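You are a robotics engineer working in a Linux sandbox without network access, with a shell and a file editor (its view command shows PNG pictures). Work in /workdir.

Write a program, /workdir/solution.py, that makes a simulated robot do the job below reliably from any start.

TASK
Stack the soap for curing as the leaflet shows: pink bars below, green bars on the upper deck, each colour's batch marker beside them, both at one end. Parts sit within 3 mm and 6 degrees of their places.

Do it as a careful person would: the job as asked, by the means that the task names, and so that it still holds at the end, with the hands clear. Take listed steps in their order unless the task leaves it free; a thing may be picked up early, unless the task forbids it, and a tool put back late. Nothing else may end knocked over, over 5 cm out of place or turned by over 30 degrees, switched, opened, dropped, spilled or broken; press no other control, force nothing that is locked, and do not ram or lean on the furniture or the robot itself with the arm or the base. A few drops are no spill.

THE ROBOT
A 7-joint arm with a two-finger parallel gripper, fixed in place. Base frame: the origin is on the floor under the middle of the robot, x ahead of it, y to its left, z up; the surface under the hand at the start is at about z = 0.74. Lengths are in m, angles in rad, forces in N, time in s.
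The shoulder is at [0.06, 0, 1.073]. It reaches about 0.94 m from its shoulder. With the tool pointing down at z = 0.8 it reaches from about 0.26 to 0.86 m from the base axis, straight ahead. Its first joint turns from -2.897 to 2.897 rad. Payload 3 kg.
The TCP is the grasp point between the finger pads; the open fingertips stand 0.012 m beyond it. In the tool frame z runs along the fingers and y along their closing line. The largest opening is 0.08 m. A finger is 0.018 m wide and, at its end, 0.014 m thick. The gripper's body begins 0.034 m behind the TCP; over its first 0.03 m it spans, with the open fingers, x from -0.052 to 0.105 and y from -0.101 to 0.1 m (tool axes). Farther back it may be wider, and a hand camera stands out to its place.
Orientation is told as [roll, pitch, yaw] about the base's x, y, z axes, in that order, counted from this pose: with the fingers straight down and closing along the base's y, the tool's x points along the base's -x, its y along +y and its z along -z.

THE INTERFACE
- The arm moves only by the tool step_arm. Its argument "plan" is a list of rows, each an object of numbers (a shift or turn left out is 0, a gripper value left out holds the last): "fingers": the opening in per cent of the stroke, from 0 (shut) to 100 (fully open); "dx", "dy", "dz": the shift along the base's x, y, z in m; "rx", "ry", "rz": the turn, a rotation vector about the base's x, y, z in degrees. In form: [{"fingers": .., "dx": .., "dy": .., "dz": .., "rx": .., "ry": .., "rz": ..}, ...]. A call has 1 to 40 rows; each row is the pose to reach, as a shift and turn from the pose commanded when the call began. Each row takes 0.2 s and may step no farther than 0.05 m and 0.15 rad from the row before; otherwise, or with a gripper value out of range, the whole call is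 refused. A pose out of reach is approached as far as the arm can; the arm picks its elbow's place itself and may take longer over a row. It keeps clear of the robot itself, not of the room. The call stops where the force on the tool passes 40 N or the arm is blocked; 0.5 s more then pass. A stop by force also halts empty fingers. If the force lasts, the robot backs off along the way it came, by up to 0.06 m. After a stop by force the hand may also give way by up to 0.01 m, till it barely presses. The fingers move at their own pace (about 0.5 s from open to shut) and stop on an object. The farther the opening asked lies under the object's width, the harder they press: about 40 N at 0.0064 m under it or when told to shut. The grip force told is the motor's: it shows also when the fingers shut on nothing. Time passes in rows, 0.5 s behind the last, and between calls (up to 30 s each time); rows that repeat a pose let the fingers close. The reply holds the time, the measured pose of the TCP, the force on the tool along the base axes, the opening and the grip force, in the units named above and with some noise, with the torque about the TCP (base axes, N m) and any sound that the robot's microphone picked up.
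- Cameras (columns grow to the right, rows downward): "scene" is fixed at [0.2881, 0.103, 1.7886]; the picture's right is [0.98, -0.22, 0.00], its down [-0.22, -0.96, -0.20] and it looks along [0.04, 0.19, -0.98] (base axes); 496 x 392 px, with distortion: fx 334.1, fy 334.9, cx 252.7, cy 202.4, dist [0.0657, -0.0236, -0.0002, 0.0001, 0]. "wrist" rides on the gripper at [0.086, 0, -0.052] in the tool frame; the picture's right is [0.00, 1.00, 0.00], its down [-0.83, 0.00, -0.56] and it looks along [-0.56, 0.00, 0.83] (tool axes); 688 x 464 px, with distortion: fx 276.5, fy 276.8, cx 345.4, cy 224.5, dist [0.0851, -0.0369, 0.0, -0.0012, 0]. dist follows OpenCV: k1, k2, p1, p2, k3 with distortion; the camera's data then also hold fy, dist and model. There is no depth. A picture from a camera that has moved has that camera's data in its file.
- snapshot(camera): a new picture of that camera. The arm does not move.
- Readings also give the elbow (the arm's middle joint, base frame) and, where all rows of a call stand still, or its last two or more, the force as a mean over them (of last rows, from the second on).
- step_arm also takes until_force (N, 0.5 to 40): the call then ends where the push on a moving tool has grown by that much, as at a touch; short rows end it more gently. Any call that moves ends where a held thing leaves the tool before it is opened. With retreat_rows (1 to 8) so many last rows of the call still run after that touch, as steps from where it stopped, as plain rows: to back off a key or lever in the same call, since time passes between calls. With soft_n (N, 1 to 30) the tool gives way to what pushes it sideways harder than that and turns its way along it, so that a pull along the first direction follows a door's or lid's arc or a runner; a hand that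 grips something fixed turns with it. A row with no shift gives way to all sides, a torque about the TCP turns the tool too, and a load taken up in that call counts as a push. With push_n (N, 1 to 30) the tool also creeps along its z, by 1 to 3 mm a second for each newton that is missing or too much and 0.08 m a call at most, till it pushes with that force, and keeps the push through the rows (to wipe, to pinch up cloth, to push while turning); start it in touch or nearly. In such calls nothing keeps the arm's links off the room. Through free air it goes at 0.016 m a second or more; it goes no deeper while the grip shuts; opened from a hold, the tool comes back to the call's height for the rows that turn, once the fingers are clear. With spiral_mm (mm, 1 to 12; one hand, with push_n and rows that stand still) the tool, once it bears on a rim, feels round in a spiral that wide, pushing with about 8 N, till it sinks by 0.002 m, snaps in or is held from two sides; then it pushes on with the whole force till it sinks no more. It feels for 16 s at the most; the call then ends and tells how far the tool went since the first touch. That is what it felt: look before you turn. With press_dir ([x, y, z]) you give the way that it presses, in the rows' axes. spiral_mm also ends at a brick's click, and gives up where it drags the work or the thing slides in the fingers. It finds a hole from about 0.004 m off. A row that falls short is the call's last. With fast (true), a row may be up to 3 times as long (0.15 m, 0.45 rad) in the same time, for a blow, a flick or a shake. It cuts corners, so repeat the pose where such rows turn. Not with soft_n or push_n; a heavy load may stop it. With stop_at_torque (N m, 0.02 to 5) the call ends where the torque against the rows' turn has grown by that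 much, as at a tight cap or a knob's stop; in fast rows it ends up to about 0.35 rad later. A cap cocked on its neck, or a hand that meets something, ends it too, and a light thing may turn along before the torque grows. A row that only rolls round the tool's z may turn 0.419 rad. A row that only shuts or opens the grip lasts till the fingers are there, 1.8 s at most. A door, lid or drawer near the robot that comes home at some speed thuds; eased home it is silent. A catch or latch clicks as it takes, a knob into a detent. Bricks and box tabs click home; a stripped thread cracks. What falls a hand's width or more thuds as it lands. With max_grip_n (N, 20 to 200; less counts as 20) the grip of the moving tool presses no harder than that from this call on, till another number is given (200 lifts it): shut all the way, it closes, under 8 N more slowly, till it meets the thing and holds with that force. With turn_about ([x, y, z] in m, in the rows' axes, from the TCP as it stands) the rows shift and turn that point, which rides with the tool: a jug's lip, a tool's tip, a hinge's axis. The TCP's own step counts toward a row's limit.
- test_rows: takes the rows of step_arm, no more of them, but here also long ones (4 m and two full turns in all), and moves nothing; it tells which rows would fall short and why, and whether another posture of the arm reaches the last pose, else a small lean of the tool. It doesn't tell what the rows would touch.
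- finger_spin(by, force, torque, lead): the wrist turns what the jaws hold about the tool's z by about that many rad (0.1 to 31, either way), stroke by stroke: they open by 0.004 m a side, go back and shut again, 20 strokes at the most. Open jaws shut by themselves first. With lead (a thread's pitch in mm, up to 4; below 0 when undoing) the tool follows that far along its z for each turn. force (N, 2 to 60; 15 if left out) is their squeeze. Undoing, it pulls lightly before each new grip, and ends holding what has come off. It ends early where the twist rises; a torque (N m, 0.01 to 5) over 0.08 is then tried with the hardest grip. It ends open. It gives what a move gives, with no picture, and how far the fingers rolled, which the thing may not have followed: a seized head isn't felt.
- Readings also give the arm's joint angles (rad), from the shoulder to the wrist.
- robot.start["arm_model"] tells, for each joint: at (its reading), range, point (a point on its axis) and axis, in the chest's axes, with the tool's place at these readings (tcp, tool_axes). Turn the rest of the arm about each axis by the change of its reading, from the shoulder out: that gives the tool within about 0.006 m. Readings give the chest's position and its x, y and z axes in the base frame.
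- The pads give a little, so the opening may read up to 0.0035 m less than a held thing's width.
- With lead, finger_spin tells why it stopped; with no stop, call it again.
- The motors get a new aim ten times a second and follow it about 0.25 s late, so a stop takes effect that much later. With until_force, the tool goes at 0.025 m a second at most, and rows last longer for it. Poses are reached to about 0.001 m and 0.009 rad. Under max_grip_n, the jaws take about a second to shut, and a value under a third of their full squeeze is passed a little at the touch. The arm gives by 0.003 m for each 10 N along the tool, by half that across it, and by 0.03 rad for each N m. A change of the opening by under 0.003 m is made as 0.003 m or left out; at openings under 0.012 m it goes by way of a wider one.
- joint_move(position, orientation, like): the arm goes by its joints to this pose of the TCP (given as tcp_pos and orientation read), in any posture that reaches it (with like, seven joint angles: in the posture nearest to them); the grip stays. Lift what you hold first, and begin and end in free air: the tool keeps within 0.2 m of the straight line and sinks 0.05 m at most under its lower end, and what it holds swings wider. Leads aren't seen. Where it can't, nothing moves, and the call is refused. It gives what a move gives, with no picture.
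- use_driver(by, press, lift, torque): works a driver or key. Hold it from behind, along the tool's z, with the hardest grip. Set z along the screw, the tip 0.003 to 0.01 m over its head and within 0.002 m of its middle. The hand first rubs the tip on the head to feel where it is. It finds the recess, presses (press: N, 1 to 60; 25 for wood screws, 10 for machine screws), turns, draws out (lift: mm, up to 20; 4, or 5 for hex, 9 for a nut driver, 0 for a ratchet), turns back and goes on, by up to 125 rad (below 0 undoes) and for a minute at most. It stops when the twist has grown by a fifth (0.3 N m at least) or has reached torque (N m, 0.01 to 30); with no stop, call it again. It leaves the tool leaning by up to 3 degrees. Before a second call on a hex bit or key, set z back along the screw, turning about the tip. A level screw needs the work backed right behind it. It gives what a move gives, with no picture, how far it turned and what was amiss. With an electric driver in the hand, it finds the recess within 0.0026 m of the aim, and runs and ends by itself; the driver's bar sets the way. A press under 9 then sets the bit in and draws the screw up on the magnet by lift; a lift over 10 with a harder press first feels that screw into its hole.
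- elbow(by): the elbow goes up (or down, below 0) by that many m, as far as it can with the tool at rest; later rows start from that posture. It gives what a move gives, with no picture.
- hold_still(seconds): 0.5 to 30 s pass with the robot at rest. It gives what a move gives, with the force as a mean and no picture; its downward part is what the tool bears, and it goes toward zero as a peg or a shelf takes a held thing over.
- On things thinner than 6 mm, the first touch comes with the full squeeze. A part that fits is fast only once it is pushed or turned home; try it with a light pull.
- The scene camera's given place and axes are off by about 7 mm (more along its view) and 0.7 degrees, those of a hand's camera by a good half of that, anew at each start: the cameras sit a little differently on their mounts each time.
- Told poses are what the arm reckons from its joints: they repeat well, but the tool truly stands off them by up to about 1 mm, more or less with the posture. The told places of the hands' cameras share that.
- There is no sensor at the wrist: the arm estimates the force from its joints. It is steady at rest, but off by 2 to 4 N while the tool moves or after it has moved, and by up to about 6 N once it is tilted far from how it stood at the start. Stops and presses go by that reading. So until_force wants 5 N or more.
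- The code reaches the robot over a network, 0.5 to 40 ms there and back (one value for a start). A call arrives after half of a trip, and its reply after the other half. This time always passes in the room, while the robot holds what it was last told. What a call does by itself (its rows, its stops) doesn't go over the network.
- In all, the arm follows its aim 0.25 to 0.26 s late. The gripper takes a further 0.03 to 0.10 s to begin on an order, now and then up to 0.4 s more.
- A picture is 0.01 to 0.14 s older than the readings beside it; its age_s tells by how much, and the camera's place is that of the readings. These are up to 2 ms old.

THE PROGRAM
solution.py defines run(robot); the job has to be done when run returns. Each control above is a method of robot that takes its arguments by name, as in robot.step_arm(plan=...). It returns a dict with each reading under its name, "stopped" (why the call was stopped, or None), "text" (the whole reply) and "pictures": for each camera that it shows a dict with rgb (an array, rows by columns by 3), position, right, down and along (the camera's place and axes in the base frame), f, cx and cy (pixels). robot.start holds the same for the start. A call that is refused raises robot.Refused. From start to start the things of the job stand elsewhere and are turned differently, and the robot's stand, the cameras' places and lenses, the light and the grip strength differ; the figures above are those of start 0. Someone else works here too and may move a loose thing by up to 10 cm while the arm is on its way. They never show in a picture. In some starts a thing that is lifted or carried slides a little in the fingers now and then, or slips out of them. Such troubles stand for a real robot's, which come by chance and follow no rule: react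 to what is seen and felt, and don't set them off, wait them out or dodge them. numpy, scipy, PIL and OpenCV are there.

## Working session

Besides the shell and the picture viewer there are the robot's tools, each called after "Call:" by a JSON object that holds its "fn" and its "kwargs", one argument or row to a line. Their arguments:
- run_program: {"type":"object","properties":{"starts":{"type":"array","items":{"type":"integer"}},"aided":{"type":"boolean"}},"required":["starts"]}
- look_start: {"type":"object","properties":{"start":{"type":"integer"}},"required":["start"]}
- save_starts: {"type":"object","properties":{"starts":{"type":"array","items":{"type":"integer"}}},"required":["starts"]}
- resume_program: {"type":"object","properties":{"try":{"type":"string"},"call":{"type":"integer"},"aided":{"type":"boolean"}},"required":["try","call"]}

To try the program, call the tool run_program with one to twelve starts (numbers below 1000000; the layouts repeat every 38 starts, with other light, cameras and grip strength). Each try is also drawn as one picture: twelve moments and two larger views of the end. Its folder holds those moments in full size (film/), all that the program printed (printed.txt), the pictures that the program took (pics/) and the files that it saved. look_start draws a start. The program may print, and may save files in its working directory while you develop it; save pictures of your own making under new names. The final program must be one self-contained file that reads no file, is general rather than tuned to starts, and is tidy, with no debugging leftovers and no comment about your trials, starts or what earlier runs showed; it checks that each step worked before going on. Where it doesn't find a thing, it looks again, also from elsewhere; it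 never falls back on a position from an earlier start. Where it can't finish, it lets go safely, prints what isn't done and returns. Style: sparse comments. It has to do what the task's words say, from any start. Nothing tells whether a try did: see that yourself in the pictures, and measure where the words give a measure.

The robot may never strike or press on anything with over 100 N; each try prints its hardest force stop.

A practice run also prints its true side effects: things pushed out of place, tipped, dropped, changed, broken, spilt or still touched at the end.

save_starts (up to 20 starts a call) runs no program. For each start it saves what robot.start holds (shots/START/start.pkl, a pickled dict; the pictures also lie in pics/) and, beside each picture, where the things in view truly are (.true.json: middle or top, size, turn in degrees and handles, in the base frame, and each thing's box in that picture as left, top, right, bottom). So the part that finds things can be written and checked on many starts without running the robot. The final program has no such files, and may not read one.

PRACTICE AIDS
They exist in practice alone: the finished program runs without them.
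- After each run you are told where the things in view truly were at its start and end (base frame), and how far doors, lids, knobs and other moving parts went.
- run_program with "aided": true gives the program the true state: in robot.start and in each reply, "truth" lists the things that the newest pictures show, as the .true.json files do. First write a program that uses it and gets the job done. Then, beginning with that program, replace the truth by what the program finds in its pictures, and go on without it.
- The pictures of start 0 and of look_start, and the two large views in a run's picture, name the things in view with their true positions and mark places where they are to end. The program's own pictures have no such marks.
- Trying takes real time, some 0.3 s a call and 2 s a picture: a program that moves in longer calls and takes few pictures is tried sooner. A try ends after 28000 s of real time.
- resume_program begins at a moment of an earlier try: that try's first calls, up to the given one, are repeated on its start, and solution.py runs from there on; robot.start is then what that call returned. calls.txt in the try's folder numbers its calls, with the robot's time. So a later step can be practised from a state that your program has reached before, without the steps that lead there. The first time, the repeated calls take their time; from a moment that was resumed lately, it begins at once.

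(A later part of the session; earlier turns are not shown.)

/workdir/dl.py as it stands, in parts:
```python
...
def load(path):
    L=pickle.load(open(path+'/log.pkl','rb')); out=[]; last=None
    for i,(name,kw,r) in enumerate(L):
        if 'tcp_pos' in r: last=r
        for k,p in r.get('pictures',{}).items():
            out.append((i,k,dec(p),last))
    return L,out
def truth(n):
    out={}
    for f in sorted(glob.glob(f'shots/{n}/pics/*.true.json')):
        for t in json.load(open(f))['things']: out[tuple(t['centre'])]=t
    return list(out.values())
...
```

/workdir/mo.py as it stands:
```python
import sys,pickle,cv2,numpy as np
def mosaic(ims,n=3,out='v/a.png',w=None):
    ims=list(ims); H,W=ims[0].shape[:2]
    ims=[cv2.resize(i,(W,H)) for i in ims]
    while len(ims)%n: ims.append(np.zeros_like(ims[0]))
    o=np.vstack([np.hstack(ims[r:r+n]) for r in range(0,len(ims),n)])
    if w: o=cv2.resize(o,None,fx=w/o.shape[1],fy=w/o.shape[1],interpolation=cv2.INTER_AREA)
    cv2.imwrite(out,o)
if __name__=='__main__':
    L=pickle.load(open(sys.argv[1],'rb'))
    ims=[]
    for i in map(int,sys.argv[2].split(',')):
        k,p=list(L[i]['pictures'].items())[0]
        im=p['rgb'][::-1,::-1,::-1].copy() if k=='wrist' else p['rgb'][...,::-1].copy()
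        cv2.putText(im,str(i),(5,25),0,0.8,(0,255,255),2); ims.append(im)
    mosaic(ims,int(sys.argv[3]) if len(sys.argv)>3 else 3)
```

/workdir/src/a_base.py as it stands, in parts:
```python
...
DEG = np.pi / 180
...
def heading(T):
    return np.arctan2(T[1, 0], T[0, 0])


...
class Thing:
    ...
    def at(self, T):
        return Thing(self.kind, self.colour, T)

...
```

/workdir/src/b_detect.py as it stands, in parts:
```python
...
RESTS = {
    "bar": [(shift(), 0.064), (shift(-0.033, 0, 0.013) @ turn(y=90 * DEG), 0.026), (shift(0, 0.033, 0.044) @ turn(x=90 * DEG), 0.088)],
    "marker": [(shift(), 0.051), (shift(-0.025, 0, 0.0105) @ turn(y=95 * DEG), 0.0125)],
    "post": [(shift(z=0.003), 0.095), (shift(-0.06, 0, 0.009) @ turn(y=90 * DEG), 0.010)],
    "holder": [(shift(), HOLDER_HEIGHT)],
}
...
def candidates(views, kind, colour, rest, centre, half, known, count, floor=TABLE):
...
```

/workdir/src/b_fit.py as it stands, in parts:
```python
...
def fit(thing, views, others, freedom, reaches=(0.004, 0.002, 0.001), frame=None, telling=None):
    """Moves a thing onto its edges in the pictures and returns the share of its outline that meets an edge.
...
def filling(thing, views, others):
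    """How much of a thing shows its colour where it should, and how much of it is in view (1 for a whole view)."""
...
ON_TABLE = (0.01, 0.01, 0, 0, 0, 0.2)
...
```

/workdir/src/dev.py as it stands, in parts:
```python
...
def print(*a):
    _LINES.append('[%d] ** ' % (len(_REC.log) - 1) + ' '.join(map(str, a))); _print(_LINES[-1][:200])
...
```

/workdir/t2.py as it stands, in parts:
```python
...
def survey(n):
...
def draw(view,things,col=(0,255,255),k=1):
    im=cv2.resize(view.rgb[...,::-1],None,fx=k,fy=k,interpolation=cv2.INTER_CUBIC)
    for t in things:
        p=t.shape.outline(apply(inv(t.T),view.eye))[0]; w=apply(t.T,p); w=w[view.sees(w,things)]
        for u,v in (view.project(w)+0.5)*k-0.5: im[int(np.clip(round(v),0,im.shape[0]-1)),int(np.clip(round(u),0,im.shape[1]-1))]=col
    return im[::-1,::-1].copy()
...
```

```bash
cd /workdir; cat src/d_plan.py src/e_order.py
```

```text
# ---------------------------------------------------------------- clearance, grasps and routes

AMPLE, TIGHT = 0.025, 0.004
CORNERS = np.array(list(itertools.product((0, 1), repeat=3)))


def box_gaps(points, boxes):
    near = points[((points > boxes[..., 0].min(0) - AMPLE) & (points < boxes[..., 1].max(0) + AMPLE)).all(1)]
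    outside = np.maximum(np.maximum(boxes[:, None, :, 0] - near, near - boxes[:, None, :, 1]), 0)
    return np.sqrt((outside ** 2).sum(-1).min(1, initial=AMPLE ** 2))


# The tool's pose in the thing's frame and the room that the thing takes between the fingers, before and after they shut.
Grasp = namedtuple("Grasp", "before span after width cost")


class Place:
    """Where a thing can stand: equally good poses on a support, into which it sinks by `depth`."""

    def __init__(self, support, pose, depth, yaws=(0, 180), wants=None):
        self.support, self.depth, self.wants = support, depth, wants
        self.poses = [pose @ turn(z=a * DEG) for a in yaws]

    @property
    def point(self):
        return (self.support.T @ self.poses[0])[:3, 3]


class Move(namedtuple("Move", "cost thing grasp place pose")):
    @property
    def goal(self):
        return self.place.support.T @ self.pose


def grasps(kind):
    """All ways of holding a kind of thing. A standing marker may be met askew: fingers on its faces straighten it."""
    sides, all_round, square, ways = (90, -90), range(-180, 180, 15), [(0, 0)], []
    if kind == "bar":
        spots = [(y, z) for y in (0, -0.012, 0.012, -0.024, 0.024, -0.035, 0.035) for z in (0.057, 0.007)]
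        spots += [(y, z) for y in (-0.036, 0.036) for z in (0.020, 0.032, 0.044)]
        ways += [(shift(0, y, z), sides, all_round, square, 0.026, 0) for y, z in spots]
        ways += [(shift(x, y, 0.033) @ turn(y=90 * DEG), sides, all_round, square, 0.066, 0.5)
                 for x in (-0.005, 0.005) for y in (0, -0.02, 0.02, -0.032, 0.032)]
    elif kind == "marker":
        leaning = [0] + [s * a for s in (-1, 1) for a in (10, 20, 25, 30, 35, 40, 45)]
        lying = [s * a for s in (-1, 1) for a in (40, 45, 50, 55, 60, 65, 70, 75, 95)]
        for y in (0, -0.011, 0.011, -0.019, 0.019):
            twists = (0, -15, 15, -30, 30, -42, 42) if abs(y) < 0.015 else (0, -15, 15)
            ways.append((shift(0, y, 0.043), sides, leaning, list(itertools.product(twists, (0, -16, 16))), 0.012, 0.2 + 40 * abs(y)))
        for x, z in itertools.product((0, -0.008, 0.008), (0.040, 0.046)):
            askew = list(itertools.product((0, -8, 8), (0, -10, 10)))
            ways.append((shift(x, 0, z), (0, 180), leaning, askew, 0.044, 80 * abs(x) + 60 * (z - 0.040)))
        for x, z in itertools.product((-0.006, 0.006, -0.009, 0.009), (0.040, 0.046)):
            ways.append((shift(x, 0, z), (0, 180), lying, square, 0.044, 80 * abs(x) + 60 * (z - 0.040)))
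    elif kind == "post":
        ways += [(turn(z=a * DEG) @ shift(x, 0, 0.095), (0,), range(-90, 91, 15), square, 0.018, 100 * abs(x))
                 for x in (0, -0.0065, 0.0065) for a in range(0, 360, 30)]
    else:
        ways += [(shift(0, y, -0.0042), sides, (0,), square, 0.017, 100 * abs(y)) for y in (0, -0.005, 0.005)]
    found = []
    for T, yaws, pitches, askew, width, cost in ways:
        for yaw, pitch in itertools.product(yaws, pitches):
            across, down = T @ turn(z=yaw * DEG), DOWN @ turn(y=pitch * DEG)
            if box_gaps(apply(inv(across @ down), SHAPES[kind].cloud[::3]), hand_boxes(width)[10:]).min() > 0.006:
                for twist, roll in askew:
                    before = across @ turn(z=twist * DEG) @ turn(x=roll * DEG) @ down
                    span = 2 * abs(apply(inv(before), SHAPES[kind].solids[0].corners)[:, 1]).max() if twist or roll else width
                    extra = (0.5 + abs(twist) / 20) * bool(twist) + 2 * bool(roll)
                    if width < 0.02:
                        found.append(Grasp(before, span, across @ down, width, cost + extra))
                    else:
                        found.append(Grasp(before, span, before, min(span, width + 0.002), cost + 2 * extra))
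    return found


GRASPS = {kind: grasps(kind) for kind in ("bar", "marker", "post", "deck")}


class Space:
    """The free room among things, above the table and before the wall behind it."""

    def __init__(self, things, table, kinematics, barred=()):
        self.clouds = [t.cloud for t in things]
        self.bounds = np.array([(c.min(0), c.max(0)) for c in self.clouds]).reshape(-1, 2, 3)
        self.table, self.kinematics, self.barred = table, kinematics, barred
        self.rated = {}

    def near(self, points, reach):
        low, high = points.min(0) - reach, points.max(0) + reach
        met = ((self.bounds[:, 0] < high) & (self.bounds[:, 1] > low)).all(1)
        cloud = np.vstack([c for c, m in zip(self.clouds, met) if m] + [np.zeros(3)])
        return cloud[cloud[:, 2] > low[2]]

    def gaps(self, T, boxes, floor=TABLE):
        corners = apply(T, boxes[:, np.arange(3), CORNERS])
        lowest = corners[..., 2].min(1)
        to_wall = self.table.half[1] + 0.015 - apply(inv(self.table.T), corners)[..., 1].max(1)
        return np.min([box_gaps(apply(inv(T), self.near(corners.reshape(-1, 3), AMPLE)), boxes), lowest - floor, to_wall], 0)

    def reaches(self, T):
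        """Whether the arm can take this pose with its forearm and wrist clear."""
        joints = self.kinematics.solve(T)
        if joints is None or any(d < 0.02 and a < 0.15 for d, a in (apart(T, B) for B in self.barred)):
            return False
        balls = [(p, 0.085) for p in np.linspace(joints[3], joints[5], 6)] + [(joints[6], 0.07)]
        return all(p[2] - r > TABLE and (norm(self.near(p[None], r) - p) > r).all() for p, r in balls)

    def room(self, T, width, thing):
        """The room left when coming straight down to a tool pose round a thing, and the opening that leaves most."""
        body, own, room = hand_boxes(0)[10:], thing.cloud[::2], AMPLE
        poses = [shift(z=rise) @ T for rise in (0, 0.015, 0.035, 0.06)]
        for P in poses:
            room = min(room, self.gaps(P, body).min())
            if room < TIGHT:
                return room, None
        room = min(room, *(box_gaps(apply(inv(P), own), body).min() + 0.003 for P in poses[:3]))
        options = [(min(extra / 2, *(self.gaps(P, hand_boxes(width + extra)[:10]).min() for P in poses[:3])) + 0.003, width + extra)
                   for extra in (min(0.016, 0.08 - width), 0.010, 0.0045)]
        return min(room, max(options)[0]), max(options)[1]

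    def rate(self, T, width, thing):
        """The cost of the narrowness round a tool pose, inf where the hand can't go there, and the opening to use."""
        key = (np.round(T, 4) + 0).tobytes(), width
        if key not in self.rated:
            room, opening = self.room(T, width, thing)
            fine = room >= TIGHT and self.reaches(T) and self.reaches(shift(z=0.08) @ T)
            self.rated[key] = (max(0, 0.010 - room) / 0.004) ** 2 if fine else np.inf, opening
        return self.rated[key]

    def strain(self, tools, middles):
        """What leaning, stretching, turning the camera away from the robot and holding off the middle cost."""
        lean = np.arccos(np.clip(-tools[..., 2, 2], -1, 1))
        slack = self.kinematics.slack(tools)
        out = tools[..., :2, 3] - self.kinematics.shoulder[:2]
        side = tools[..., :2, 1]
        turned = np.arctan2(-(out * side).sum(-1), out[..., 0] * side[..., 1] - out[..., 1] * side[..., 0])
        cost = (lean / 0.55) ** 2 + ramp(slack, 0.012, 0) + (turned / 3) ** 2 + (norm(tools[..., :2, 3] - middles[..., :2]) / 0.04) ** 2
        return np.where((lean < 76 * DEG) & (abs(tools[..., 2, 1]) < 0.6) & (slack > 0.001), cost, np.inf)

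    def move(self, thing, places, limit=np.inf, holding=None):
        """The cheapest way of bringing a thing to one of the places, or None."""
        targets, best = [(place, pose) for place in places for pose in place.poses], None
        if not targets:
            return None
        ways = [holding] if holding else [g for g in GRASPS[thing.kind] if thing.upright or np.allclose(g.before, g.after)]
        first = np.array([g.cost for g in ways], float)
        if not holding:
            first += self.strain(thing.T @ np.array([g.before for g in ways]), thing.centre)
        goals = np.array([place.support.T @ pose for place, pose in targets])
        middles = (goals @ np.append(thing.shape.centre, 1))[:, :3]
        for i in np.argsort(first):
            grasp = ways[i]
            if not first[i] < limit:
                break
            costs = first[i] + self.strain(goals @ grasp.after, middles)
            if costs.min() < limit and not holding:
                costs += self.rate(thing.T @ grasp.before, grasp.span, thing)[0]
            for k in np.argsort(costs):
                if not costs[k] < limit:
                    break
                cost = costs[k] + self.rate(goals[k] @ grasp.after, grasp.width, thing.at(goals[k]))[0]
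                if cost < limit:
                    limit, best = cost - 0.05, Move(cost, thing, grasp, *targets[k])
        return best

    def allows(self, move):
        grasp, thing = move.grasp, move.thing
        return self.rate(thing.T @ grasp.before, grasp.span, thing)[0] + self.rate(move.goal @ grasp.after, grasp.width, thing.at(move.goal))[0] < np.inf

    def route(self, A, B, opening, load=None):
        """Rows from A up, across and down to B, for the hand and a load (its shape and its pose in the hand), or None."""
        boxes, between = hand_boxes(opening), self.kinematics.between

        def gap(T, floor=TABLE, sag=0.0):
            hand = self.gaps(T, boxes, floor).min()
            return min(hand, self.gaps(shift(z=-sag) @ T @ load[1], load[0].boxes, floor).min()) if load else hand

        def in_front(T):
            return shift(*(-max(0, (inv(self.table.T) @ T)[1, 3] + 0.03) * self.table.T[:3, 1])) @ T

        halfway = between(A, B, 9, 9, 2)[0]
        centred = shift(*(apply(self.table.T, (0, -0.08, 0)) - halfway[:3, 3])) @ halfway
        for easing, height in itertools.product((9, 0.1), np.arange(max(A[2, 3], B[2, 3]), 1.25, 0.025)):
            ends = [at_height(T, height) for T in (A, B)]
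            gaps = np.array([gap(T, TABLE + 0.06, 0.008) for T in ends])
            if gaps.min() < (0.018 if easing > 1 else 0.003) or not all(self.reaches(T) for T in ends):
                continue
            if not all(gap(T) > 0.0005 for P, Q in zip((A, B), ends) for T in between(P, Q, 0.02)):
                continue

            def clear(T):
                return gap(T, TABLE + 0.06, 0.008) > min(0.018, *(gaps - 0.002 + easing * norm(np.array(ends)[:, :3, 3] - T[:3, 3])))

            for vias in ([], [in_front(A), in_front(B)], [in_front(A), centred, in_front(B)]):
                stops = ends[:1] + [at_height(T, height) for T in vias] + ends[1:]
                across = [T for P, Q in zip(stops, stops[1:]) for T in between(P, Q, 0.022, 0.1)]
                if all(clear(T) for T in across) and all(self.reaches(T) for T in across[::2]):
                    stops = [A] + stops + [B]
                    legs = [between(P, Q) for P, Q in zip(stops, stops[1:]) if max(apart(P, Q)) > 2e-4]
                    return [T for leg in legs for T in leg + leg[-1:]]
        return None


# ---------------------------------------------------------------- choosing the next move

ALL_ROUND = range(0, 360, 30)


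class Planner:
    def __init__(self, things, table, kinematics):
        self.things, self.table, self.kinematics, self.barred = things, table, kinematics, []
        self.base, self.deck = (next(t for t in things if t.kind == kind) for kind in ("base", "deck"))

        def level(rack, colour):
            return ([Place(rack, shift(HOLE_X, 0, -PEG), PEG, wants=("marker", colour))]
                    + [Place(rack, shift(x, 0, -SLOT_DEPTH), SLOT_DEPTH, wants=("bar", colour)) for x in SLOTS[::-1]])

        posts = [Place(self.base, shift(x, y, -PEG), PEG, ALL_ROUND, ("post", "brown"))
                 for y in (HOLE_Y, -HOLE_Y) for x in (-HOLE_X, HOLE_X)]
        top = Place(self.base, shift(z=POST_BODY + DECK_HEIGHT), PEG, wants=("deck", "wood"))
        self.steps = [level(self.base, "pink"), posts, [top], level(self.deck, "green")]

    def missing(self):
        """The places that are still empty, step by step."""
        return [[p for p in places if not any(t.place is p for t in self.things)] for places in self.steps]

    def space(self, world, *without):
        return Space([t for t in world if t not in without], self.table, self.kinematics, self.barred)

    def direct(self, world, thing, places, limit=np.inf):
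        return self.space(world, thing).move(thing, places, limit)

    def parking(self, thing):
        """Places where a thing can wait: spare holes, or the roomiest spots on the table."""
        others = [t for t in self.things if t is not thing]
        if thing.kind in ("marker", "post"):
            racks = [self.deck] * ((thing.colour == "green") == self.deck.done) + [self.base] * (thing.colour == "pink")
            holes = [(t, hole) for t in racks for hole in HOLES]
            holes += [(t, (x, 0, HOLDER_HEIGHT)) for t in others if t.kind == "holder" for x in (-0.048, 0, 0.048)]
            places = [Place(t, shift(x, y, z - PEG), PEG, ALL_ROUND) for t, (x, y, z) in holes]
            return [p for p in places if all(t.distance(p.point[None] + (0, 0, 0.025)) > 0.01 for t in self.things)]
        if thing.kind != "bar":
            return []
        local = level_grid((0, 0), 0.4, 0, 0.02).reshape(-1, 3)
        points, cloud = apply(self.table.T, local), np.vstack([t.cloud for t in others])
        room = np.min([t.distance(points + (0, 0, 0.01)) for t in others], 0).clip(0, 0.11)
        room -= 0.3 * np.maximum(0, abs(norm(points[:, :2] - self.kinematics.shoulder[:2]) - 0.52) - 0.14)
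        room[~self.table.holds(points, 0.05)] = 0
        stances = [shift()] if not thing.flat else [shift(z=0.044) @ turn(x=s * 90 * DEG) @ shift(z=-0.033) for s in (-1, 1)]
        places = []
        while room.max() > 0.03 and len(places) < 12:
            k = room.argmax()
            room[norm(points - points[k]) < 0.05] = 0
            place = Place(self.table, shift(*local[k]), 0, range(0, 360, 45))
            near = cloud[norm(cloud - points[k]) < 0.12]
            place.poses = [T @ S for T in place.poses for S in stances if thing.at(self.table.T @ T @ S).distance(near).min(initial=1) > 0.012]
            places += [place] if place.poses else []
        return places

    def park(self, world, thing, suits):
        """The cheapest move to a waiting place at which the thing passes a test, or None."""
        places, space = self.parking(thing), self.space(world, thing)
        for _ in range(8):
            move = space.move(thing, places)
            if move is None or suits(thing.at(move.goal)):
                return move
            places.remove(move.place)
        return None

    def start(self, world, thing, place):
        """The first move of bringing a thing to a place, with a stop on the way if need be, or two for a flat bar."""
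        rest = [t for t in world if t is not thing]
        return self.direct(world, thing, [place]) or self.park(
            world, thing, lambda t: self.start(rest, t, place) if thing.flat else self.direct(rest, t, [place]))

    def make_way(self, thing, start):
        """A move that takes away something that keeps `start`, a function of the world, from finding a move."""
        loose = [t for t in self.things if t.kind in ("bar", "marker", "post") and t is not thing and not t.done]
        world = [t for t in self.things if t not in loose]
        move, blockers = start(world), []
        if move is None:
            return None
        for t in sorted(loose, key=lambda t: -norm(t.centre - thing.centre)):
            other = move if self.space(world + [t], thing).allows(move) else start(world + [t])
            if other:
                move, world = other, world + [t]
            else:
                blockers.append(t)

        def aside(t):
            return not t.overlaps(thing.at(move.goal)) and self.space(world + [t], thing).allows(move)

        return next(filter(None, (self.park(self.things, t, aside) for t in blockers)), None)

    def look_ahead(self):
        """A move that saves a green thing from ending out of reach beside the finished rack."""
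        deck = self.deck.at(self.base.T @ self.steps[2][0].poses[0])
        future = [deck] + [Thing("post", "brown", self.base.T @ p.poses[0]) for p in self.steps[1]]
        future += [t for t in self.things if t.kind not in ("post", "deck")]

        def easy(thing, world):
            place, limit = (self.steps[3][3], 3.8) if thing.kind == "bar" else (self.steps[3][0], 7)
            return self.direct(world, thing, [Place(deck, place.poses[0], place.depth)], limit)

        while gone := [t for t in future if t.colour == "green" and easy(t, future)]:
            future = [t for t in future if t not in gone]
        for thing in [t for t in future if t.colour == "green"]:
            def start(world):
                return self.park(world, thing, lambda t: easy(t, [other for other in future if other is not thing]))

            if move := start(self.things) or self.make_way(thing, start):
                return move
        return None

    def next_move(self, grasp=None, held=None):
        number, places = next((k, places) for k, places in enumerate(self.missing()) if places)
        if held:
            space = self.space(self.things, held)
            move = (space.move(held, [p for p in places if p.wants == held.sort][:1], holding=grasp)
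                    or space.move(held, self.parking(held), holding=grasp))
            if move is None:
                raise Failure(f"there is no room for putting down the {held}")
            return move
        move = self.look_ahead() if number in (1, 2) else None
        if move:
            return move
        errands = [(place, [t for t in self.things if t.sort == place.wants and not t.done])
                   for k, place in enumerate(places) if place.wants not in [p.wants for p in places[:k]]]
        for place, things in errands:
            for thing in things:
                move = self.direct(self.things, thing, [place], move.cost - 0.05 if move else np.inf) or move
            if move:
                return move
        pairs = [(thing, place) for place, things in errands[::-1] for thing in things]
        for thing, place in pairs:
            if move := self.start(self.things, thing, place):
                return move
        for thing, place in pairs:
            if move := self.make_way(thing, lambda world: self.start(world, thing, place)):
                return move
        raise Failure(f"there is no room or reach for moving the {errands[0][1][0]}")
```

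```bash
cd /workdir; cat src/f_job.py src/dev.py; cat t3.py; cat rl.py dl.py
```

```text
# ---------------------------------------------------------------- the job

PARTS = ([("bar", "pink"), ("bar", "green")] * 6 + [("marker", "pink"), ("marker", "green")]
         + [("post", "brown")] * 4 + [("holder", "wood")] * 2)
# A spot to look at (from the middle of the base's foot), the way to face in degrees, and the camera's height over it.
TABLE_VIEWS = [((-0.17, -0.13, 0), 90, 0.34), ((-0.31, -0.06, 0), 70, 0.34), ((-0.30, 0.11, 0), 90, 0.34),
               ((-0.02, -0.06, 0), 15, 0.27), ((0.02, -0.08, 0), 175, 0.27),
               ((0.30, 0.11, 0), 90, 0.34), ((0.31, -0.06, 0), 110, 0.34), ((0.17, -0.13, 0), 90, 0.34)]
STACK_VIEWS = [((0.08, -0.02, 0.14), 90, 0.22), ((-0.08, -0.02, 0.14), 90, 0.22)]
SNUG = (0.0002, 0.0002, 0.0002, 0.002, 0.002, 0.002)
PROBES = 0.0025 * np.array([(0, 0), (0, 0), (1, 0), (-1, 0), (0, 1), (0, -1), (2, 0), (-2, 0)])
NUDGES = [(x, y, 0, 0, 0, 0) for x, y in ((0, 0), (0.003, 0), (-0.003, 0), (0, 0.003), (0, -0.003))]


class Job:
    def __init__(self, robot):
        self.robot, self.arm = robot, Arm(robot)
        self.kinematics = self.arm.kinematics
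        picture = robot.start["pictures"]["wrist"]
        self.cast, self.fix = colour_cast(picture), np.eye(4)
        self.first = View(picture, self.cast, tool=self.arm.T, opening=self.arm.width)
        self.mount = inv(self.arm.T) @ self.first.told
        self.things, self.planner = [], None
        self.held = self.grasp = self.origin = self.in_hand = None
        self.moves, self.alarms, self.redone = 0, Counter(), Counter()

    # -- looking

    def look(self):
        if self.held:
            self.held.T = self.arm.T @ self.in_hand
        return View(self.robot.snapshot(camera="wrist")["pictures"]["wrist"], self.cast, self.fix, self.arm.T, self.arm.width)

    def others(self, *things):
        return [t for t in self.things if t not in things]

    def viewpoint(self, spot, yaw, height, pitch):
        """The tool pose at which the hand camera has a spot in the middle of its picture."""
        R = turn(z=yaw) @ turn(y=pitch) @ DOWN
        camera = R @ self.mount
        return shift(*(spot + camera[:3, 2] * height / camera[2, 2] - camera[:3, 3])) @ R

    def find_table(self):
        """Finds the racks, the leaflet and the table from high above."""
        picture = self.robot.start["pictures"]["scene"]
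        scene = View(picture, colour_cast(picture))
        centre = table_centre([scene, self.first])
        self.arm.move(at_height(self.arm.T, max(1.13, self.arm.T[2, 3])))
        for swing in (0, 0.25, -0.25, 0.6, -0.6):
            ahead = self.arm.T[:3, 3] if centre is None else centre
            yaw = self.kinematics.bearing(shift(*ahead)) + swing
            away = turn(z=yaw)[:3, 0]
            far = np.clip(norm((ahead - self.kinematics.shoulder)[:2]), 0.5, 0.7)
            spot = np.append((self.kinematics.shoulder + far * away)[:2], TABLE)
            self.arm.move(self.viewpoint(spot, yaw, 0.5, 12 * DEG), rest=1)
            view = self.look()
            racks = find_racks(view, spot, away)
            leaflet = racks and find_leaflet([view, scene], racks[0])
            if leaflet:
                self.things += [*racks, leaflet]
                self.planner = Planner(self.things, Table([view, scene], leaflet), self.kinematics)
                return view
        raise Failure("the rack and the leaflet aren't in sight")

    def tour(self, stations, swing=0):
        """Pictures from the stations, turned round their spots by `swing` degrees."""
        base, views = self.planner.base.T @ shift(z=-BASE_HEIGHT), []
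        space = self.planner.space(self.things, self.held)
        for spot, yaw, height in stations:
            for rise, pitch in itertools.product((0, 0.06, 0.12), (12, 0, -12, -24)):
                T = self.viewpoint(apply(base, spot), heading(base) + (yaw + swing) * DEG, height + rise, pitch * DEG)
                if space.reaches(T) and space.gaps(T, hand_boxes(0.08)).min() > 0.02 and (rows := self.route(T, 0.08)):
                    self.follow(rows, 0.08)
                    views.append(self.look())
                    if self.held:
                        views[-1].hide(self.held)
                    break
        return views

    def first_survey(self):
        views, racks = [self.find_table()], self.things[:2]
        for swing in (0, 25, -25):
            views += self.tour(TABLE_VIEWS, swing)
            fix = calibrate(views, racks)
            if fix is not None:
                self.fix = fix
                leaflet = self.things[2]
                leaflet.T = (find_leaflet(views, racks[0]) or leaflet).T
                self.planner.table = Table(views, leaflet)
                return self.take_stock(views) or self.survey()
        raise Failure("the holes of the rack can't be made out")

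    def survey(self):
        for swing in (0, 25, -25):
            if self.take_stock(self.tour(TABLE_VIEWS + STACK_VIEWS * self.planner.deck.done, swing)):
                return
        raise Failure("can't find the " + ", ".join(str(Thing(*sort, None)) for sort in self.lost()))

    def lost(self):
        return list((Counter(PARTS) - Counter(t.sort for t in self.things)).elements())

    def take_stock(self, views):
        """Brings the known things up to date and searches for the rest. Returns whether all are known."""
        for thing in self.others(self.held):
            if thing.kind in ("bar", "marker", "post", "holder") and not self.covered(thing):
                trial, others = thing.at(thing.T), self.others(thing, self.held)
                support = fit(trial, views, others, ON_TABLE)
                fill, seen = filling(trial, views, others)
                log("stock", thing, sup=support, fill=fill, seen=seen, moved=apart(trial.T, thing.T))
                moved = apart(trial.T, thing.T)[0] > 0.005 and support > 0.5
                if seen > 0.6 and (fill < 0.4 or support < 0.35 and not thing.place):
                    self.things.remove(thing)
                elif moved or not thing.place:
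                    thing.T, thing.place = trial.T, None
        self.things += search(views, self.lost(), self.others(self.held), self.planner.table.T[:3, 3], 0.5)
        return not self.lost()

    def covered(self, thing):
        return self.planner.deck.done and thing.done and thing.colour in ("pink", "brown")

    def check(self, view, spot):
        """Makes sure that the things round a spot are where they are thought to be, and no others."""
        if self.alarms[self.moves] >= 2:
            return
        for thing in self.others(self.held):
            if thing.kind != "leaflet" and not self.covered(thing) and norm(thing.centre - spot) < 0.15 + thing.shape.radius:
                fill, seen = filling(thing, [view], self.others(thing))
                if seen > 0.4 and fill < 0.25:
                    self.alarms[self.moves] += 1
                    raise Setback(f"the {thing} isn't where it was")
        if stray_area(view, self.things, spot) > 2.5e-4:
            self.alarms[self.moves] += 1
            raise Setback("something new is in the way")

    def locate(self, thing, view, margin):
        """Measures a thing's pose anew and takes it over if it fits better by the margin; what stands on it moves along."""
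        same, moved, others = thing.at(thing.T), thing.at(thing.T), self.others(thing)
        kept = fit(same, [view], others, SNUG, (0.002, 0.001))
        best = refit(moved, [view], others, ON_TABLE, NUDGES)
        log("locate", thing, kept=kept, best=best, moved=apart(moved.T, thing.T))
        if max(kept, best) < 0.3:
            raise Setback(f"the {thing} isn't where it was")
        if best > kept + margin:
            thing.T = moved.T
            self.settle(thing)

    def settle(self, support):
        for thing in self.things:
            if thing.place and thing.place.support is support:
                thing.T = support.T @ thing.pose
                self.settle(thing)

    def watch_load(self):
        view = self.look()
        self.held.T = find_slide(self.held, view, self.others(self.held))
        self.in_hand = inv(view.tool) @ self.held.T
        return view

    # -- moving

    def route(self, T, opening):
        space = self.planner.space(self.things, self.held)
        if self.held:
            return space.route(self.arm.aim, T, self.arm.width, (self.held.shape, self.in_hand))
        return space.route(self.arm.aim, T, max(opening, self.arm.width))

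    def follow(self, rows, opening=None, **options):
        stopped = self.arm.follow(rows, None if self.held else opening, **options)
        self.mind_load()
        if stopped:
            raise Setback(f"the arm stopped: {stopped}")

    def mind_load(self):
        if self.held and (self.arm.width < 0.006 or "left the tool" in (self.arm.reply["stopped"] or "")):
            thing, self.held = self.held, None
            self.things.remove(thing)
            raise Setback(f"the {thing} slipped out")

    def travel(self, T, opening=None):
        rows = self.route(T, opening)
        if rows:
            self.follow(rows, opening)
        distance, angle = apart(self.arm.T, T)
        if distance > 0.004 or angle > 0.04:
            self.planner.barred.append(T)
            raise Setback("the arm doesn't get there")

    def rise(self, height):
        self.follow(self.kinematics.between(self.arm.aim, shift(z=height) @ self.arm.aim, 0.015))

    def pick(self, move):
        thing, grasp = move.thing, move.grasp
        planned = thing.T @ grasp.before
        opening = self.planner.space(self.things, thing).rate(planned, grasp.span, thing)[1]
        self.travel(at_height(planned, max(planned[2, 3] + 0.05, TABLE + 0.095)), opening)
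        view = self.look()
        self.check(view, thing.centre)
        self.locate(thing, view, -0.05)
        T = thing.T @ grasp.before
        if apart(T, planned)[0] > 0.003 and not self.planner.space(self.things, thing).allows(move):
            raise Setback(f"the {thing} has shifted")
        if self.arm.move(at_height(T, self.arm.aim[2, 3] - 0.005), T, rest=1, until_force=10):
            self.rise(0.06)
            raise Setback(f"the hand met something on its way down to the {thing}")
        self.arm.grip(0)
        off = inv(self.arm.T) @ T
        log("grip", thing, width=1000 * self.arm.width, off=1000 * off[:3, 3], r=rotvec(off) / DEG)
        if abs(self.arm.width - grasp.width) > 0.004:
            self.arm.grip(opening)
            self.rise(0.06)
            raise Setback(f"the grip on the {thing} failed")
        self.origin = Place(self.planner.table, inv(self.planner.table.T) @ thing.T, 0, (0,))
        self.held, self.grasp, thing.place = thing, grasp, None
        self.in_hand = shift(off[0, 3], 0, off[2, 3]) @ inv(grasp.after)
        self.rise(0.02)

    def lower(self, move, offset):
        """Lowers the held thing till it touches, giving way sideways in a hole. Returns how far it is from its seat."""
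        depth = move.place.depth
        T = shift(*apply(turn(z=heading(self.arm.aim)), (*offset, 0))) @ move.goal @ inv(self.in_hand)
        above, lowest = shift(z=depth + 0.005) @ T, min(T[2, 3], (move.goal @ self.grasp.after)[2, 3]) - 0.004
        self.follow(self.kinematics.between(self.arm.aim, above, 0.01) + [above])
        off = inv(T) @ self.arm.T
        for force in (8, 12, 12):
            touched = self.arm.move(at_height(T, lowest), until_force=force)
            self.mind_load()
            short = self.arm.T[2, 3] - T[2, 3]
            log("down", move.thing, off=1000 * off[:3, 3], r=rotvec(off) / DEG, touched=bool(touched), short=1000 * short, f=self.arm.reply["force"])
            if not 0.002 < short < depth - 0.002:
                break
            T = shift(*np.clip(2e-4 * np.array(self.arm.reply["force"][:2]), -0.002, 0.002)) @ at_height(self.arm.T, T[2, 3])
        if abs(short) > 0.002:
            self.watch_load()
        return (self.arm.T @ self.in_hand)[2, 3] - move.goal[2, 3]

    def put(self, move):
        thing, place = move.thing, move.place
        self.travel(shift(z=place.depth + 0.03) @ move.goal @ inv(self.in_hand))
        view = self.watch_load()
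        self.check(view, place.point)
        if place.depth and thing.kind != "deck":
            self.locate(place.support, view, 0.08)
        space = self.planner.space(self.things, thing)
        opening = space.rate(move.goal @ inv(self.in_hand), self.grasp.width, thing.at(move.goal))[1]
        if opening is None:
            raise Setback(f"there is no room for putting down the {thing}")
        for offset in PROBES if place.depth else PROBES[:2]:
            if self.lower(move, offset) < 0.0045:
                break
            self.rise(0.006)
        else:
            self.rise(0.02)
            raise Setback(f"the {thing} doesn't go in")
        self.arm.grip(opening)
        thing.T, thing.place, thing.pose, self.held = move.goal, place, move.pose, None
        self.moves += 1
        self.rise(0.05)
        self.inspect(thing)

    def inspect(self, thing):
        """Looks at a thing that was just put down; if it is off its place, it will be taken up again."""
        view, found = self.look(), thing.at(thing.T)
        support = fit(found, [view], self.others(thing), ON_TABLE)
        distance, angle = apart(found.T, thing.T)
        log("put", thing, sup=support, d=1000 * (inv(thing.T) @ found.T)[:3, 3], r=rotvec(inv(thing.T) @ found.T) / DEG)
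        if support < 0.3:
            raise Setback(f"the {thing} doesn't stand as it should")
        crooked = distance > 0.0027 and thing.kind == "bar" or angle > 3.5 * DEG and thing.kind == "marker"
        if not thing.done or crooked and self.redone[thing] < 2:
            self.redone[thing] += thing.done
            thing.T, thing.place = found.T, None

    def put_back(self):
        self.put(Move(0, self.held, self.grasp, self.origin, self.origin.poses[0]))

    def recover(self):
        self.rise(max(0.01, TABLE + 0.13 - self.arm.T[2, 3]))
        if self.held is self.planner.deck:
            self.put_back()
        self.survey()

    def work(self):
        self.first_survey()
        setbacks, unsure = Counter(), False
        while self.moves < 50 and setbacks[self.moves] < 6:
            try:
                if unsure:
                    self.recover()
                    unsure = False
                if not any(self.planner.missing()):
                    for view in self.tour(STACK_VIEWS):
                        self.check(view, self.planner.deck.centre)
                    return
                move = self.planner.next_move(self.held and self.grasp._replace(after=inv(self.in_hand)), self.held)
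                log("MOVE", move.thing, cost=move.cost, to=move.place.wants or getattr(move.place.support, "kind", "table"))
                if not self.held:
                    self.pick(move)
                self.put(move)
            except Setback as setback:
                print(f"{setback}; looking again")
                setbacks[self.moves] += 1
                unsure = True
        raise Failure("too many setbacks")


def run(robot):
    job = Job(robot)
    try:
        job.work()
        print("The stack is complete.")
    except (Failure, Setback) as failure:
        print(f"Not finished: {failure}.")


# ---- development wrapper
import pickle as _pk, time as _tm
_LINES = []
def _fmt(v):
    if isinstance(v, (float, np.floating)): return '%.2f' % v
    if isinstance(v, tuple) and len(v) == 2 and isinstance(v[0], float): return '%.1fmm/%.1f°' % (1000 * v[0], v[1] / DEG)
    if isinstance(v, (list, np.ndarray)): return '(' + ' '.join('%.1f' % x for x in v) + ')'
    return str(v)
def log(tag, thing, **kw):
    _LINES.append('[%d] %s %s ' % (len(_REC.log) - 1, tag, thing) + ' '.join(k + '=' + _fmt(v) for k, v in kw.items()))
_print = print
def print(*a):
    _LINES.append('[%d] ** ' % (len(_REC.log) - 1) + ' '.join(map(str, a))); _print(_LINES[-1][:200])
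class _Rec:
    def __init__(s, robot):
        s._r = robot; s.start = robot.start; s.Refused = robot.Refused; s.log = [('start', {}, s._slim(robot.start))]; s.job = None
    def _slim(s, r):
        r = dict(r); r['pictures'] = {k: {a: (cv2.imencode('.png', b)[1] if a == 'rgb' else b) for a, b in p.items()} for k, p in r.get('pictures', {}).items()}
        return r
    def __getattr__(s, name):
        def call(**kw):
            r = getattr(s._r, name)(**kw); s.log.append((name, kw, s._slim(r))); j = s.job
            if name == 'snapshot' and j:
                s.log[-1][2]['state'] = dict(things=[(t.kind, t.colour, t.T.copy(), t.done) for t in j.things], held=j.things.index(j.held) if j.held else None,
                                             fix=j.fix, cast=j.cast, table=j.planner.table.T if j.planner else None)
            if r.get('stopped') and 'as much as was asked' not in r['stopped']: print('STOP', r['stopped'])
            for k in r:
                if 'sound' in k or 'hear' in k: _LINES.append('[%d] SOUND %s' % (len(s.log) - 1, r[k]))
            return r
        return call
_init = Job.__init__
def _new_init(self, robot):
    _init(self, robot); robot.job = self
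Job.__init__ = _new_init
_run = run
def run(robot):
    global _REC
    _REC = rec = _Rec(robot); t0 = _tm.time()
    try: _run(rec)
    finally:
        _pk.dump(rec.log, open('log.pkl', 'wb')); open('log.txt', 'w').write('\n'.join(_LINES) + '\n')
        _print('%d calls, %d pictures, %.0f s, cpu %.0f s' % (len(rec.log), sum(e[0] == 'snapshot' for e in rec.log), _tm.time() - t0, _tm.process_time()))
from t2 import *
from mo import mosaic
import t2
W=[('post','brown')]*4+[('bar','pink')]*6+[('bar','green')]*6+[('marker','pink'),('marker','green')]+[('holder','wood')]*2
ims=[]
if sys.argv[1]=='d': search.__globals__['DEBUG']=True; sys.argv.pop(1)
for n in map(int,sys.argv[1:]):
    views,base,deck=survey(n); tr=truth(n); t0=time.time()
    lf=find_leaflet(views,base)
    known=[base,deck,lf]
    f=search(views,W,known,apply(base.T,(0,0,0)),0.5)
    e=[]
    for t in f:
        d=min(tr,key=lambda q:norm(q['centre'][:2]-t.centre[:2]))
        if t.kind in d['name'] and (t.colour in d['name'] or t.kind=='post') and norm(d['centre'][:2]-t.centre[:2])<0.02: e.append((1000*norm((t.centre-d['centre'])[:2]),0 if t.kind=='post' else abs((heading(t.T)/DEG+90-d['yaw']+90)%180-90)))
    print(n,len(f),'%.1fs'%(time.time()-t0),len(e),'of',len(tr)-2,np.round(np.max(e,0),1))
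    ims.append(draw(views[0],known+f))
    pickle.dump([(t.kind,t.colour,t.T) for t in known+f],open(f'/tmp/world{n}.pkl','wb'))
mosaic(ims,min(3,len(ims)))
# replay helpers
import sys,time
from dl import *
globals().update(code('a_base','b_find','b_fit','b_detect','c_arm'))
def states(run):
    L=pickle.load(open(f'runs/{run}/log.pkl','rb')); out={}; last=None
    for i,(name,kw,r) in enumerate(L):
        if 'tcp_pos' in r: last=r
        if 'state' in r: out[i]=(r,last)
    return L,out
def unpack(e):
    r,last=e; s=r['state']; W=[Thing(*t[:3]) for t in s['things']]
    v=View(dec(r['pictures']['wrist']),s['cast'],s['fix'],read_pose(last),last['width'])
    return v,W,(W[s['held']] if s['held'] is not None else None)
def draw(view,things,col=(0,255,255),k=1,only=None):
    im=cv2.resize(view.rgb[...,::-1],None,fx=k,fy=k,interpolation=cv2.INTER_CUBIC)
    for t in only or things:
        p=t.shape.outline(apply(inv(t.T),view.eye))[0]; w=apply(t.T,p); w=w[view.sees(w,things)]
        for u,v in (view.project(w)+0.5)*k-0.5: im[int(np.clip(round(v),0,im.shape[0]-1)),int(np.clip(round(u),0,im.shape[1]-1))]=col
    return im[::-1,::-1].copy()
if __name__=='__main__':
    from mo import mosaic
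    L,S=states(sys.argv[1]); ims=[]
    for i in map(int,sys.argv[2].split(',')):
        v,W,h=unpack(S[i]); im=draw(v,W); cv2.putText(im,str(i),(5,25),0,0.8,(0,255,255),2); ims.append(im)
    mosaic(ims,int(sys.argv[3]) if len(sys.argv)>3 else 2)
# dev helpers: load logs
import pickle, cv2, numpy as np, json, glob, os
def dec(p):
    p=dict(p); 
    if p['rgb'].ndim<3 or p['rgb'].shape[-1]!=3: p['rgb']=cv2.imdecode(p['rgb'],1)
    return p
def load(path):
    L=pickle.load(open(path+'/log.pkl','rb')); out=[]; last=None
    for i,(name,kw,r) in enumerate(L):
        if 'tcp_pos' in r: last=r
        for k,p in r.get('pictures',{}).items():
            out.append((i,k,dec(p),last))
    return L,out
def truth(n):
    out={}
    for f in sorted(glob.glob(f'shots/{n}/pics/*.true.json')):
        for t in json.load(open(f))['things']: out[tuple(t['centre'])]=t
    return list(out.values())
def code(*names):
    g={'log':lambda *a,**k:None}
    for n in names: exec(compile(open(f'/workdir/src/{n}.py').read(),f'src/{n}.py','exec'),g)
    return g
```

```bash
cd /workdir; cat t2.py; python t3.py 5; python - <<'E'
import pickle,numpy as np
from dl import *
W=pickle.load(open('/tmp/world5.pkl','rb'))
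for k,c,T in W: print(k,c,np.round(T[:3,3],3),round(T[2,2],2))
for t in truth(5): print(t['name'],t['centre'])
E
```

```text
import sys,time
from dl import *
globals().update(code('a_base','b_find','b_fit','b_detect','c_arm'))
def survey(n):
    f=f'/tmp/sv{n}.pkl'
    L,P=load(f'runs/007_start{n}')
    cast=colour_cast(P[1][2]) if P[1][1]=='wrist' else colour_cast(P[0][2])
    views=[View(p,cast,tool=read_pose(l),opening=l['width']) for i,k,p,l in P[2:]]
    if os.path.exists(f): fix,Tb,Td=pickle.load(open(f,'rb')); base,deck=Thing('base','wood',Tb),Thing('deck','wood',Td)
    else:
        sc=[View(p,colour_cast(p)) for i,k,p,l in P[:2] if k=='scene']
        centre=table_centre(sc); away=centre-(0.06,0,0); away[2]=0; away/=norm(away)
        base,deck=find_racks(views[0],centre,away); fix=calibrate(views,[base,deck]); pickle.dump((fix,base.T,deck.T),open(f,'wb'))
    for v in views: v.T=v.told@fix
    return views,base,deck
def draw(view,things,col=(0,255,255),k=1):
    im=cv2.resize(view.rgb[...,::-1],None,fx=k,fy=k,interpolation=cv2.INTER_CUBIC)
    for t in things:
        p=t.shape.outline(apply(inv(t.T),view.eye))[0]; w=apply(t.T,p); w=w[view.sees(w,things)]
        for u,v in (view.project(w)+0.5)*k-0.5: im[int(np.clip(round(v),0,im.shape[0]-1)),int(np.clip(round(u),0,im.shape[1]-1))]=col
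    return im[::-1,::-1].copy()
if __name__=='__main__':
  for n in map(int,sys.argv[1:]):
    views,base,deck=survey(n); tr=truth(n)
    centre=apply(base.T,(0,0,0))
    known=[base,deck]
    for kind,colour,cnt in (('post','brown',6),('bar','pink',8),('bar','green',8),('marker','pink',3),('marker','green',3),('holder','wood',4)):
        t0=time.time(); c=candidates(views,kind,colour,RESTS[kind][0],centre,0.5,known,cnt); t1=time.time()
        print(kind,colour,'%.1fs'%(t1-t0))
        for t in c:
            o=[k for k in known+c if k is not t]
            c0=t.centre
            s=fit(t,views,o,ON_TABLE); f=filling(t,views,o)
            d=min(tr,key=lambda q:norm(q['centre'][:2]-t.centre[:2]))
            print('  ',np.round(t.centre,4),'%6.1f'%(heading(t.T)/DEG),'mv %.1f sup %.2f fill %.2f n %.1f'%(1000*norm(t.centre-c0),s,*f),'|',d['name'],np.round(1000*(t.centre-d['centre'])[:2],1),round((heading(t.T)/DEG+90-d['yaw']+90)%180-90,1))
            if s>0.5: known.append(t)
        print('   %.1fs'%(time.time()-t1))
5 19 10.5s 13 of 14 [2.5 2. ]
base wood [0.398 0.461 0.768] 1.0
deck wood [0.25  0.339 0.758] 1.0
leaflet white [0.426 0.577 0.74 ] 1.0
post brown [0.616 0.305 0.743] 1.0
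post brown [0.581 0.338 0.743] 1.0
post brown [0.226 0.694 0.743] 1.0
post brown [0.26  0.66  0.743] 1.0
bar pink [0.021 0.585 0.74 ] 1.0
holder wood [0.614 0.306 0.74 ] 1.0
bar pink [0.592 0.19  0.74 ] 1.0
bar pink [0.15  0.618 0.74 ] 1.0
bar pink [0.098 0.486 0.74 ] 1.0
bar pink [0.497 0.25  0.74 ] 1.0
marker pink [0.177 0.769 0.74 ] 1.0
bar pink [0.441 0.102 0.74 ] 1.0
holder wood [0.226 0.693 0.74 ] 1.0
marker green [0.719 0.341 0.74 ] 1.0
bar green [0.182 0.576 0.74 ] 1.0
bar green [0.094 0.67  0.74 ] 1.0
bar green [0.397 0.153 0.74 ] 1.0
bar green [0.035 0.515 0.74 ] 1.0
bar green [0.534 0.223 0.74 ] 1.0
rack base [0.397, 0.46, 0.754]
upper deck [0.249, 0.338, 0.749]
rack post [0.26, 0.658, 0.804]
rack post [0.226, 0.692, 0.804]
rack post [0.581, 0.337, 0.804]
rack post [0.614, 0.303, 0.804]
pink soap bar [0.098, 0.485, 0.773]
pink soap bar [0.02, 0.583, 0.773]
pink soap bar [0.44, 0.101, 0.773]
pink soap bar [0.149, 0.616, 0.773]
pink soap bar [0.495, 0.249, 0.773]
pink soap bar [0.591, 0.19, 0.773]
pink batch marker [0.177, 0.768, 0.765]
green soap bar [0.035, 0.513, 0.773]
green soap bar [0.396, 0.152, 0.773]
green soap bar [0.48, 0.055, 0.773]
```

```bash
cd /workdir; cat > t18.py <<'E'
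from t2 import *
from mo import mosaic
views,base,deck=survey(5)
W=[Thing(*t) for t in pickle.load(open('/tmp/world5.pkl','rb'))]
for s,t in candidates(views,'bar','green',RESTS['bar'][0],base.centre,0.5,W,3):
    print(s,t.centre,heading(t.T)/DEG)
    sup=fit(t,views,W,ON_TABLE); print(sup,t.centre,heading(t.T)/DEG,filling(t,views,W),[round(filling(t,[v],W)[1],2) for v in views],[round(fit(t.at(t.T),[v],W,ON_TABLE),2) for v in views])
    W.append(t); break
mosaic([draw(v,W) for v in views if filling(t,[v],W[:-1])[1]>0.05][:4],2)
E
python t18.py
```

```text
0.93694484 [0.48162523 0.05684874 0.773     ] 135.0
0.3688530406464687 [0.48258554 0.05749875 0.773     ] 135.47890041753914 (np.float32(0.7975498), 2.14) [0.22, 0.0, 0.0, 0.0, 0.0, 0.0, 0.0, 0.92, 1.0] [np.float64(0.2), 0.0, 0.0, 0.0, 0.0, 0.0, 0.0, np.float64(0.78), np.float64(0.38)]
```

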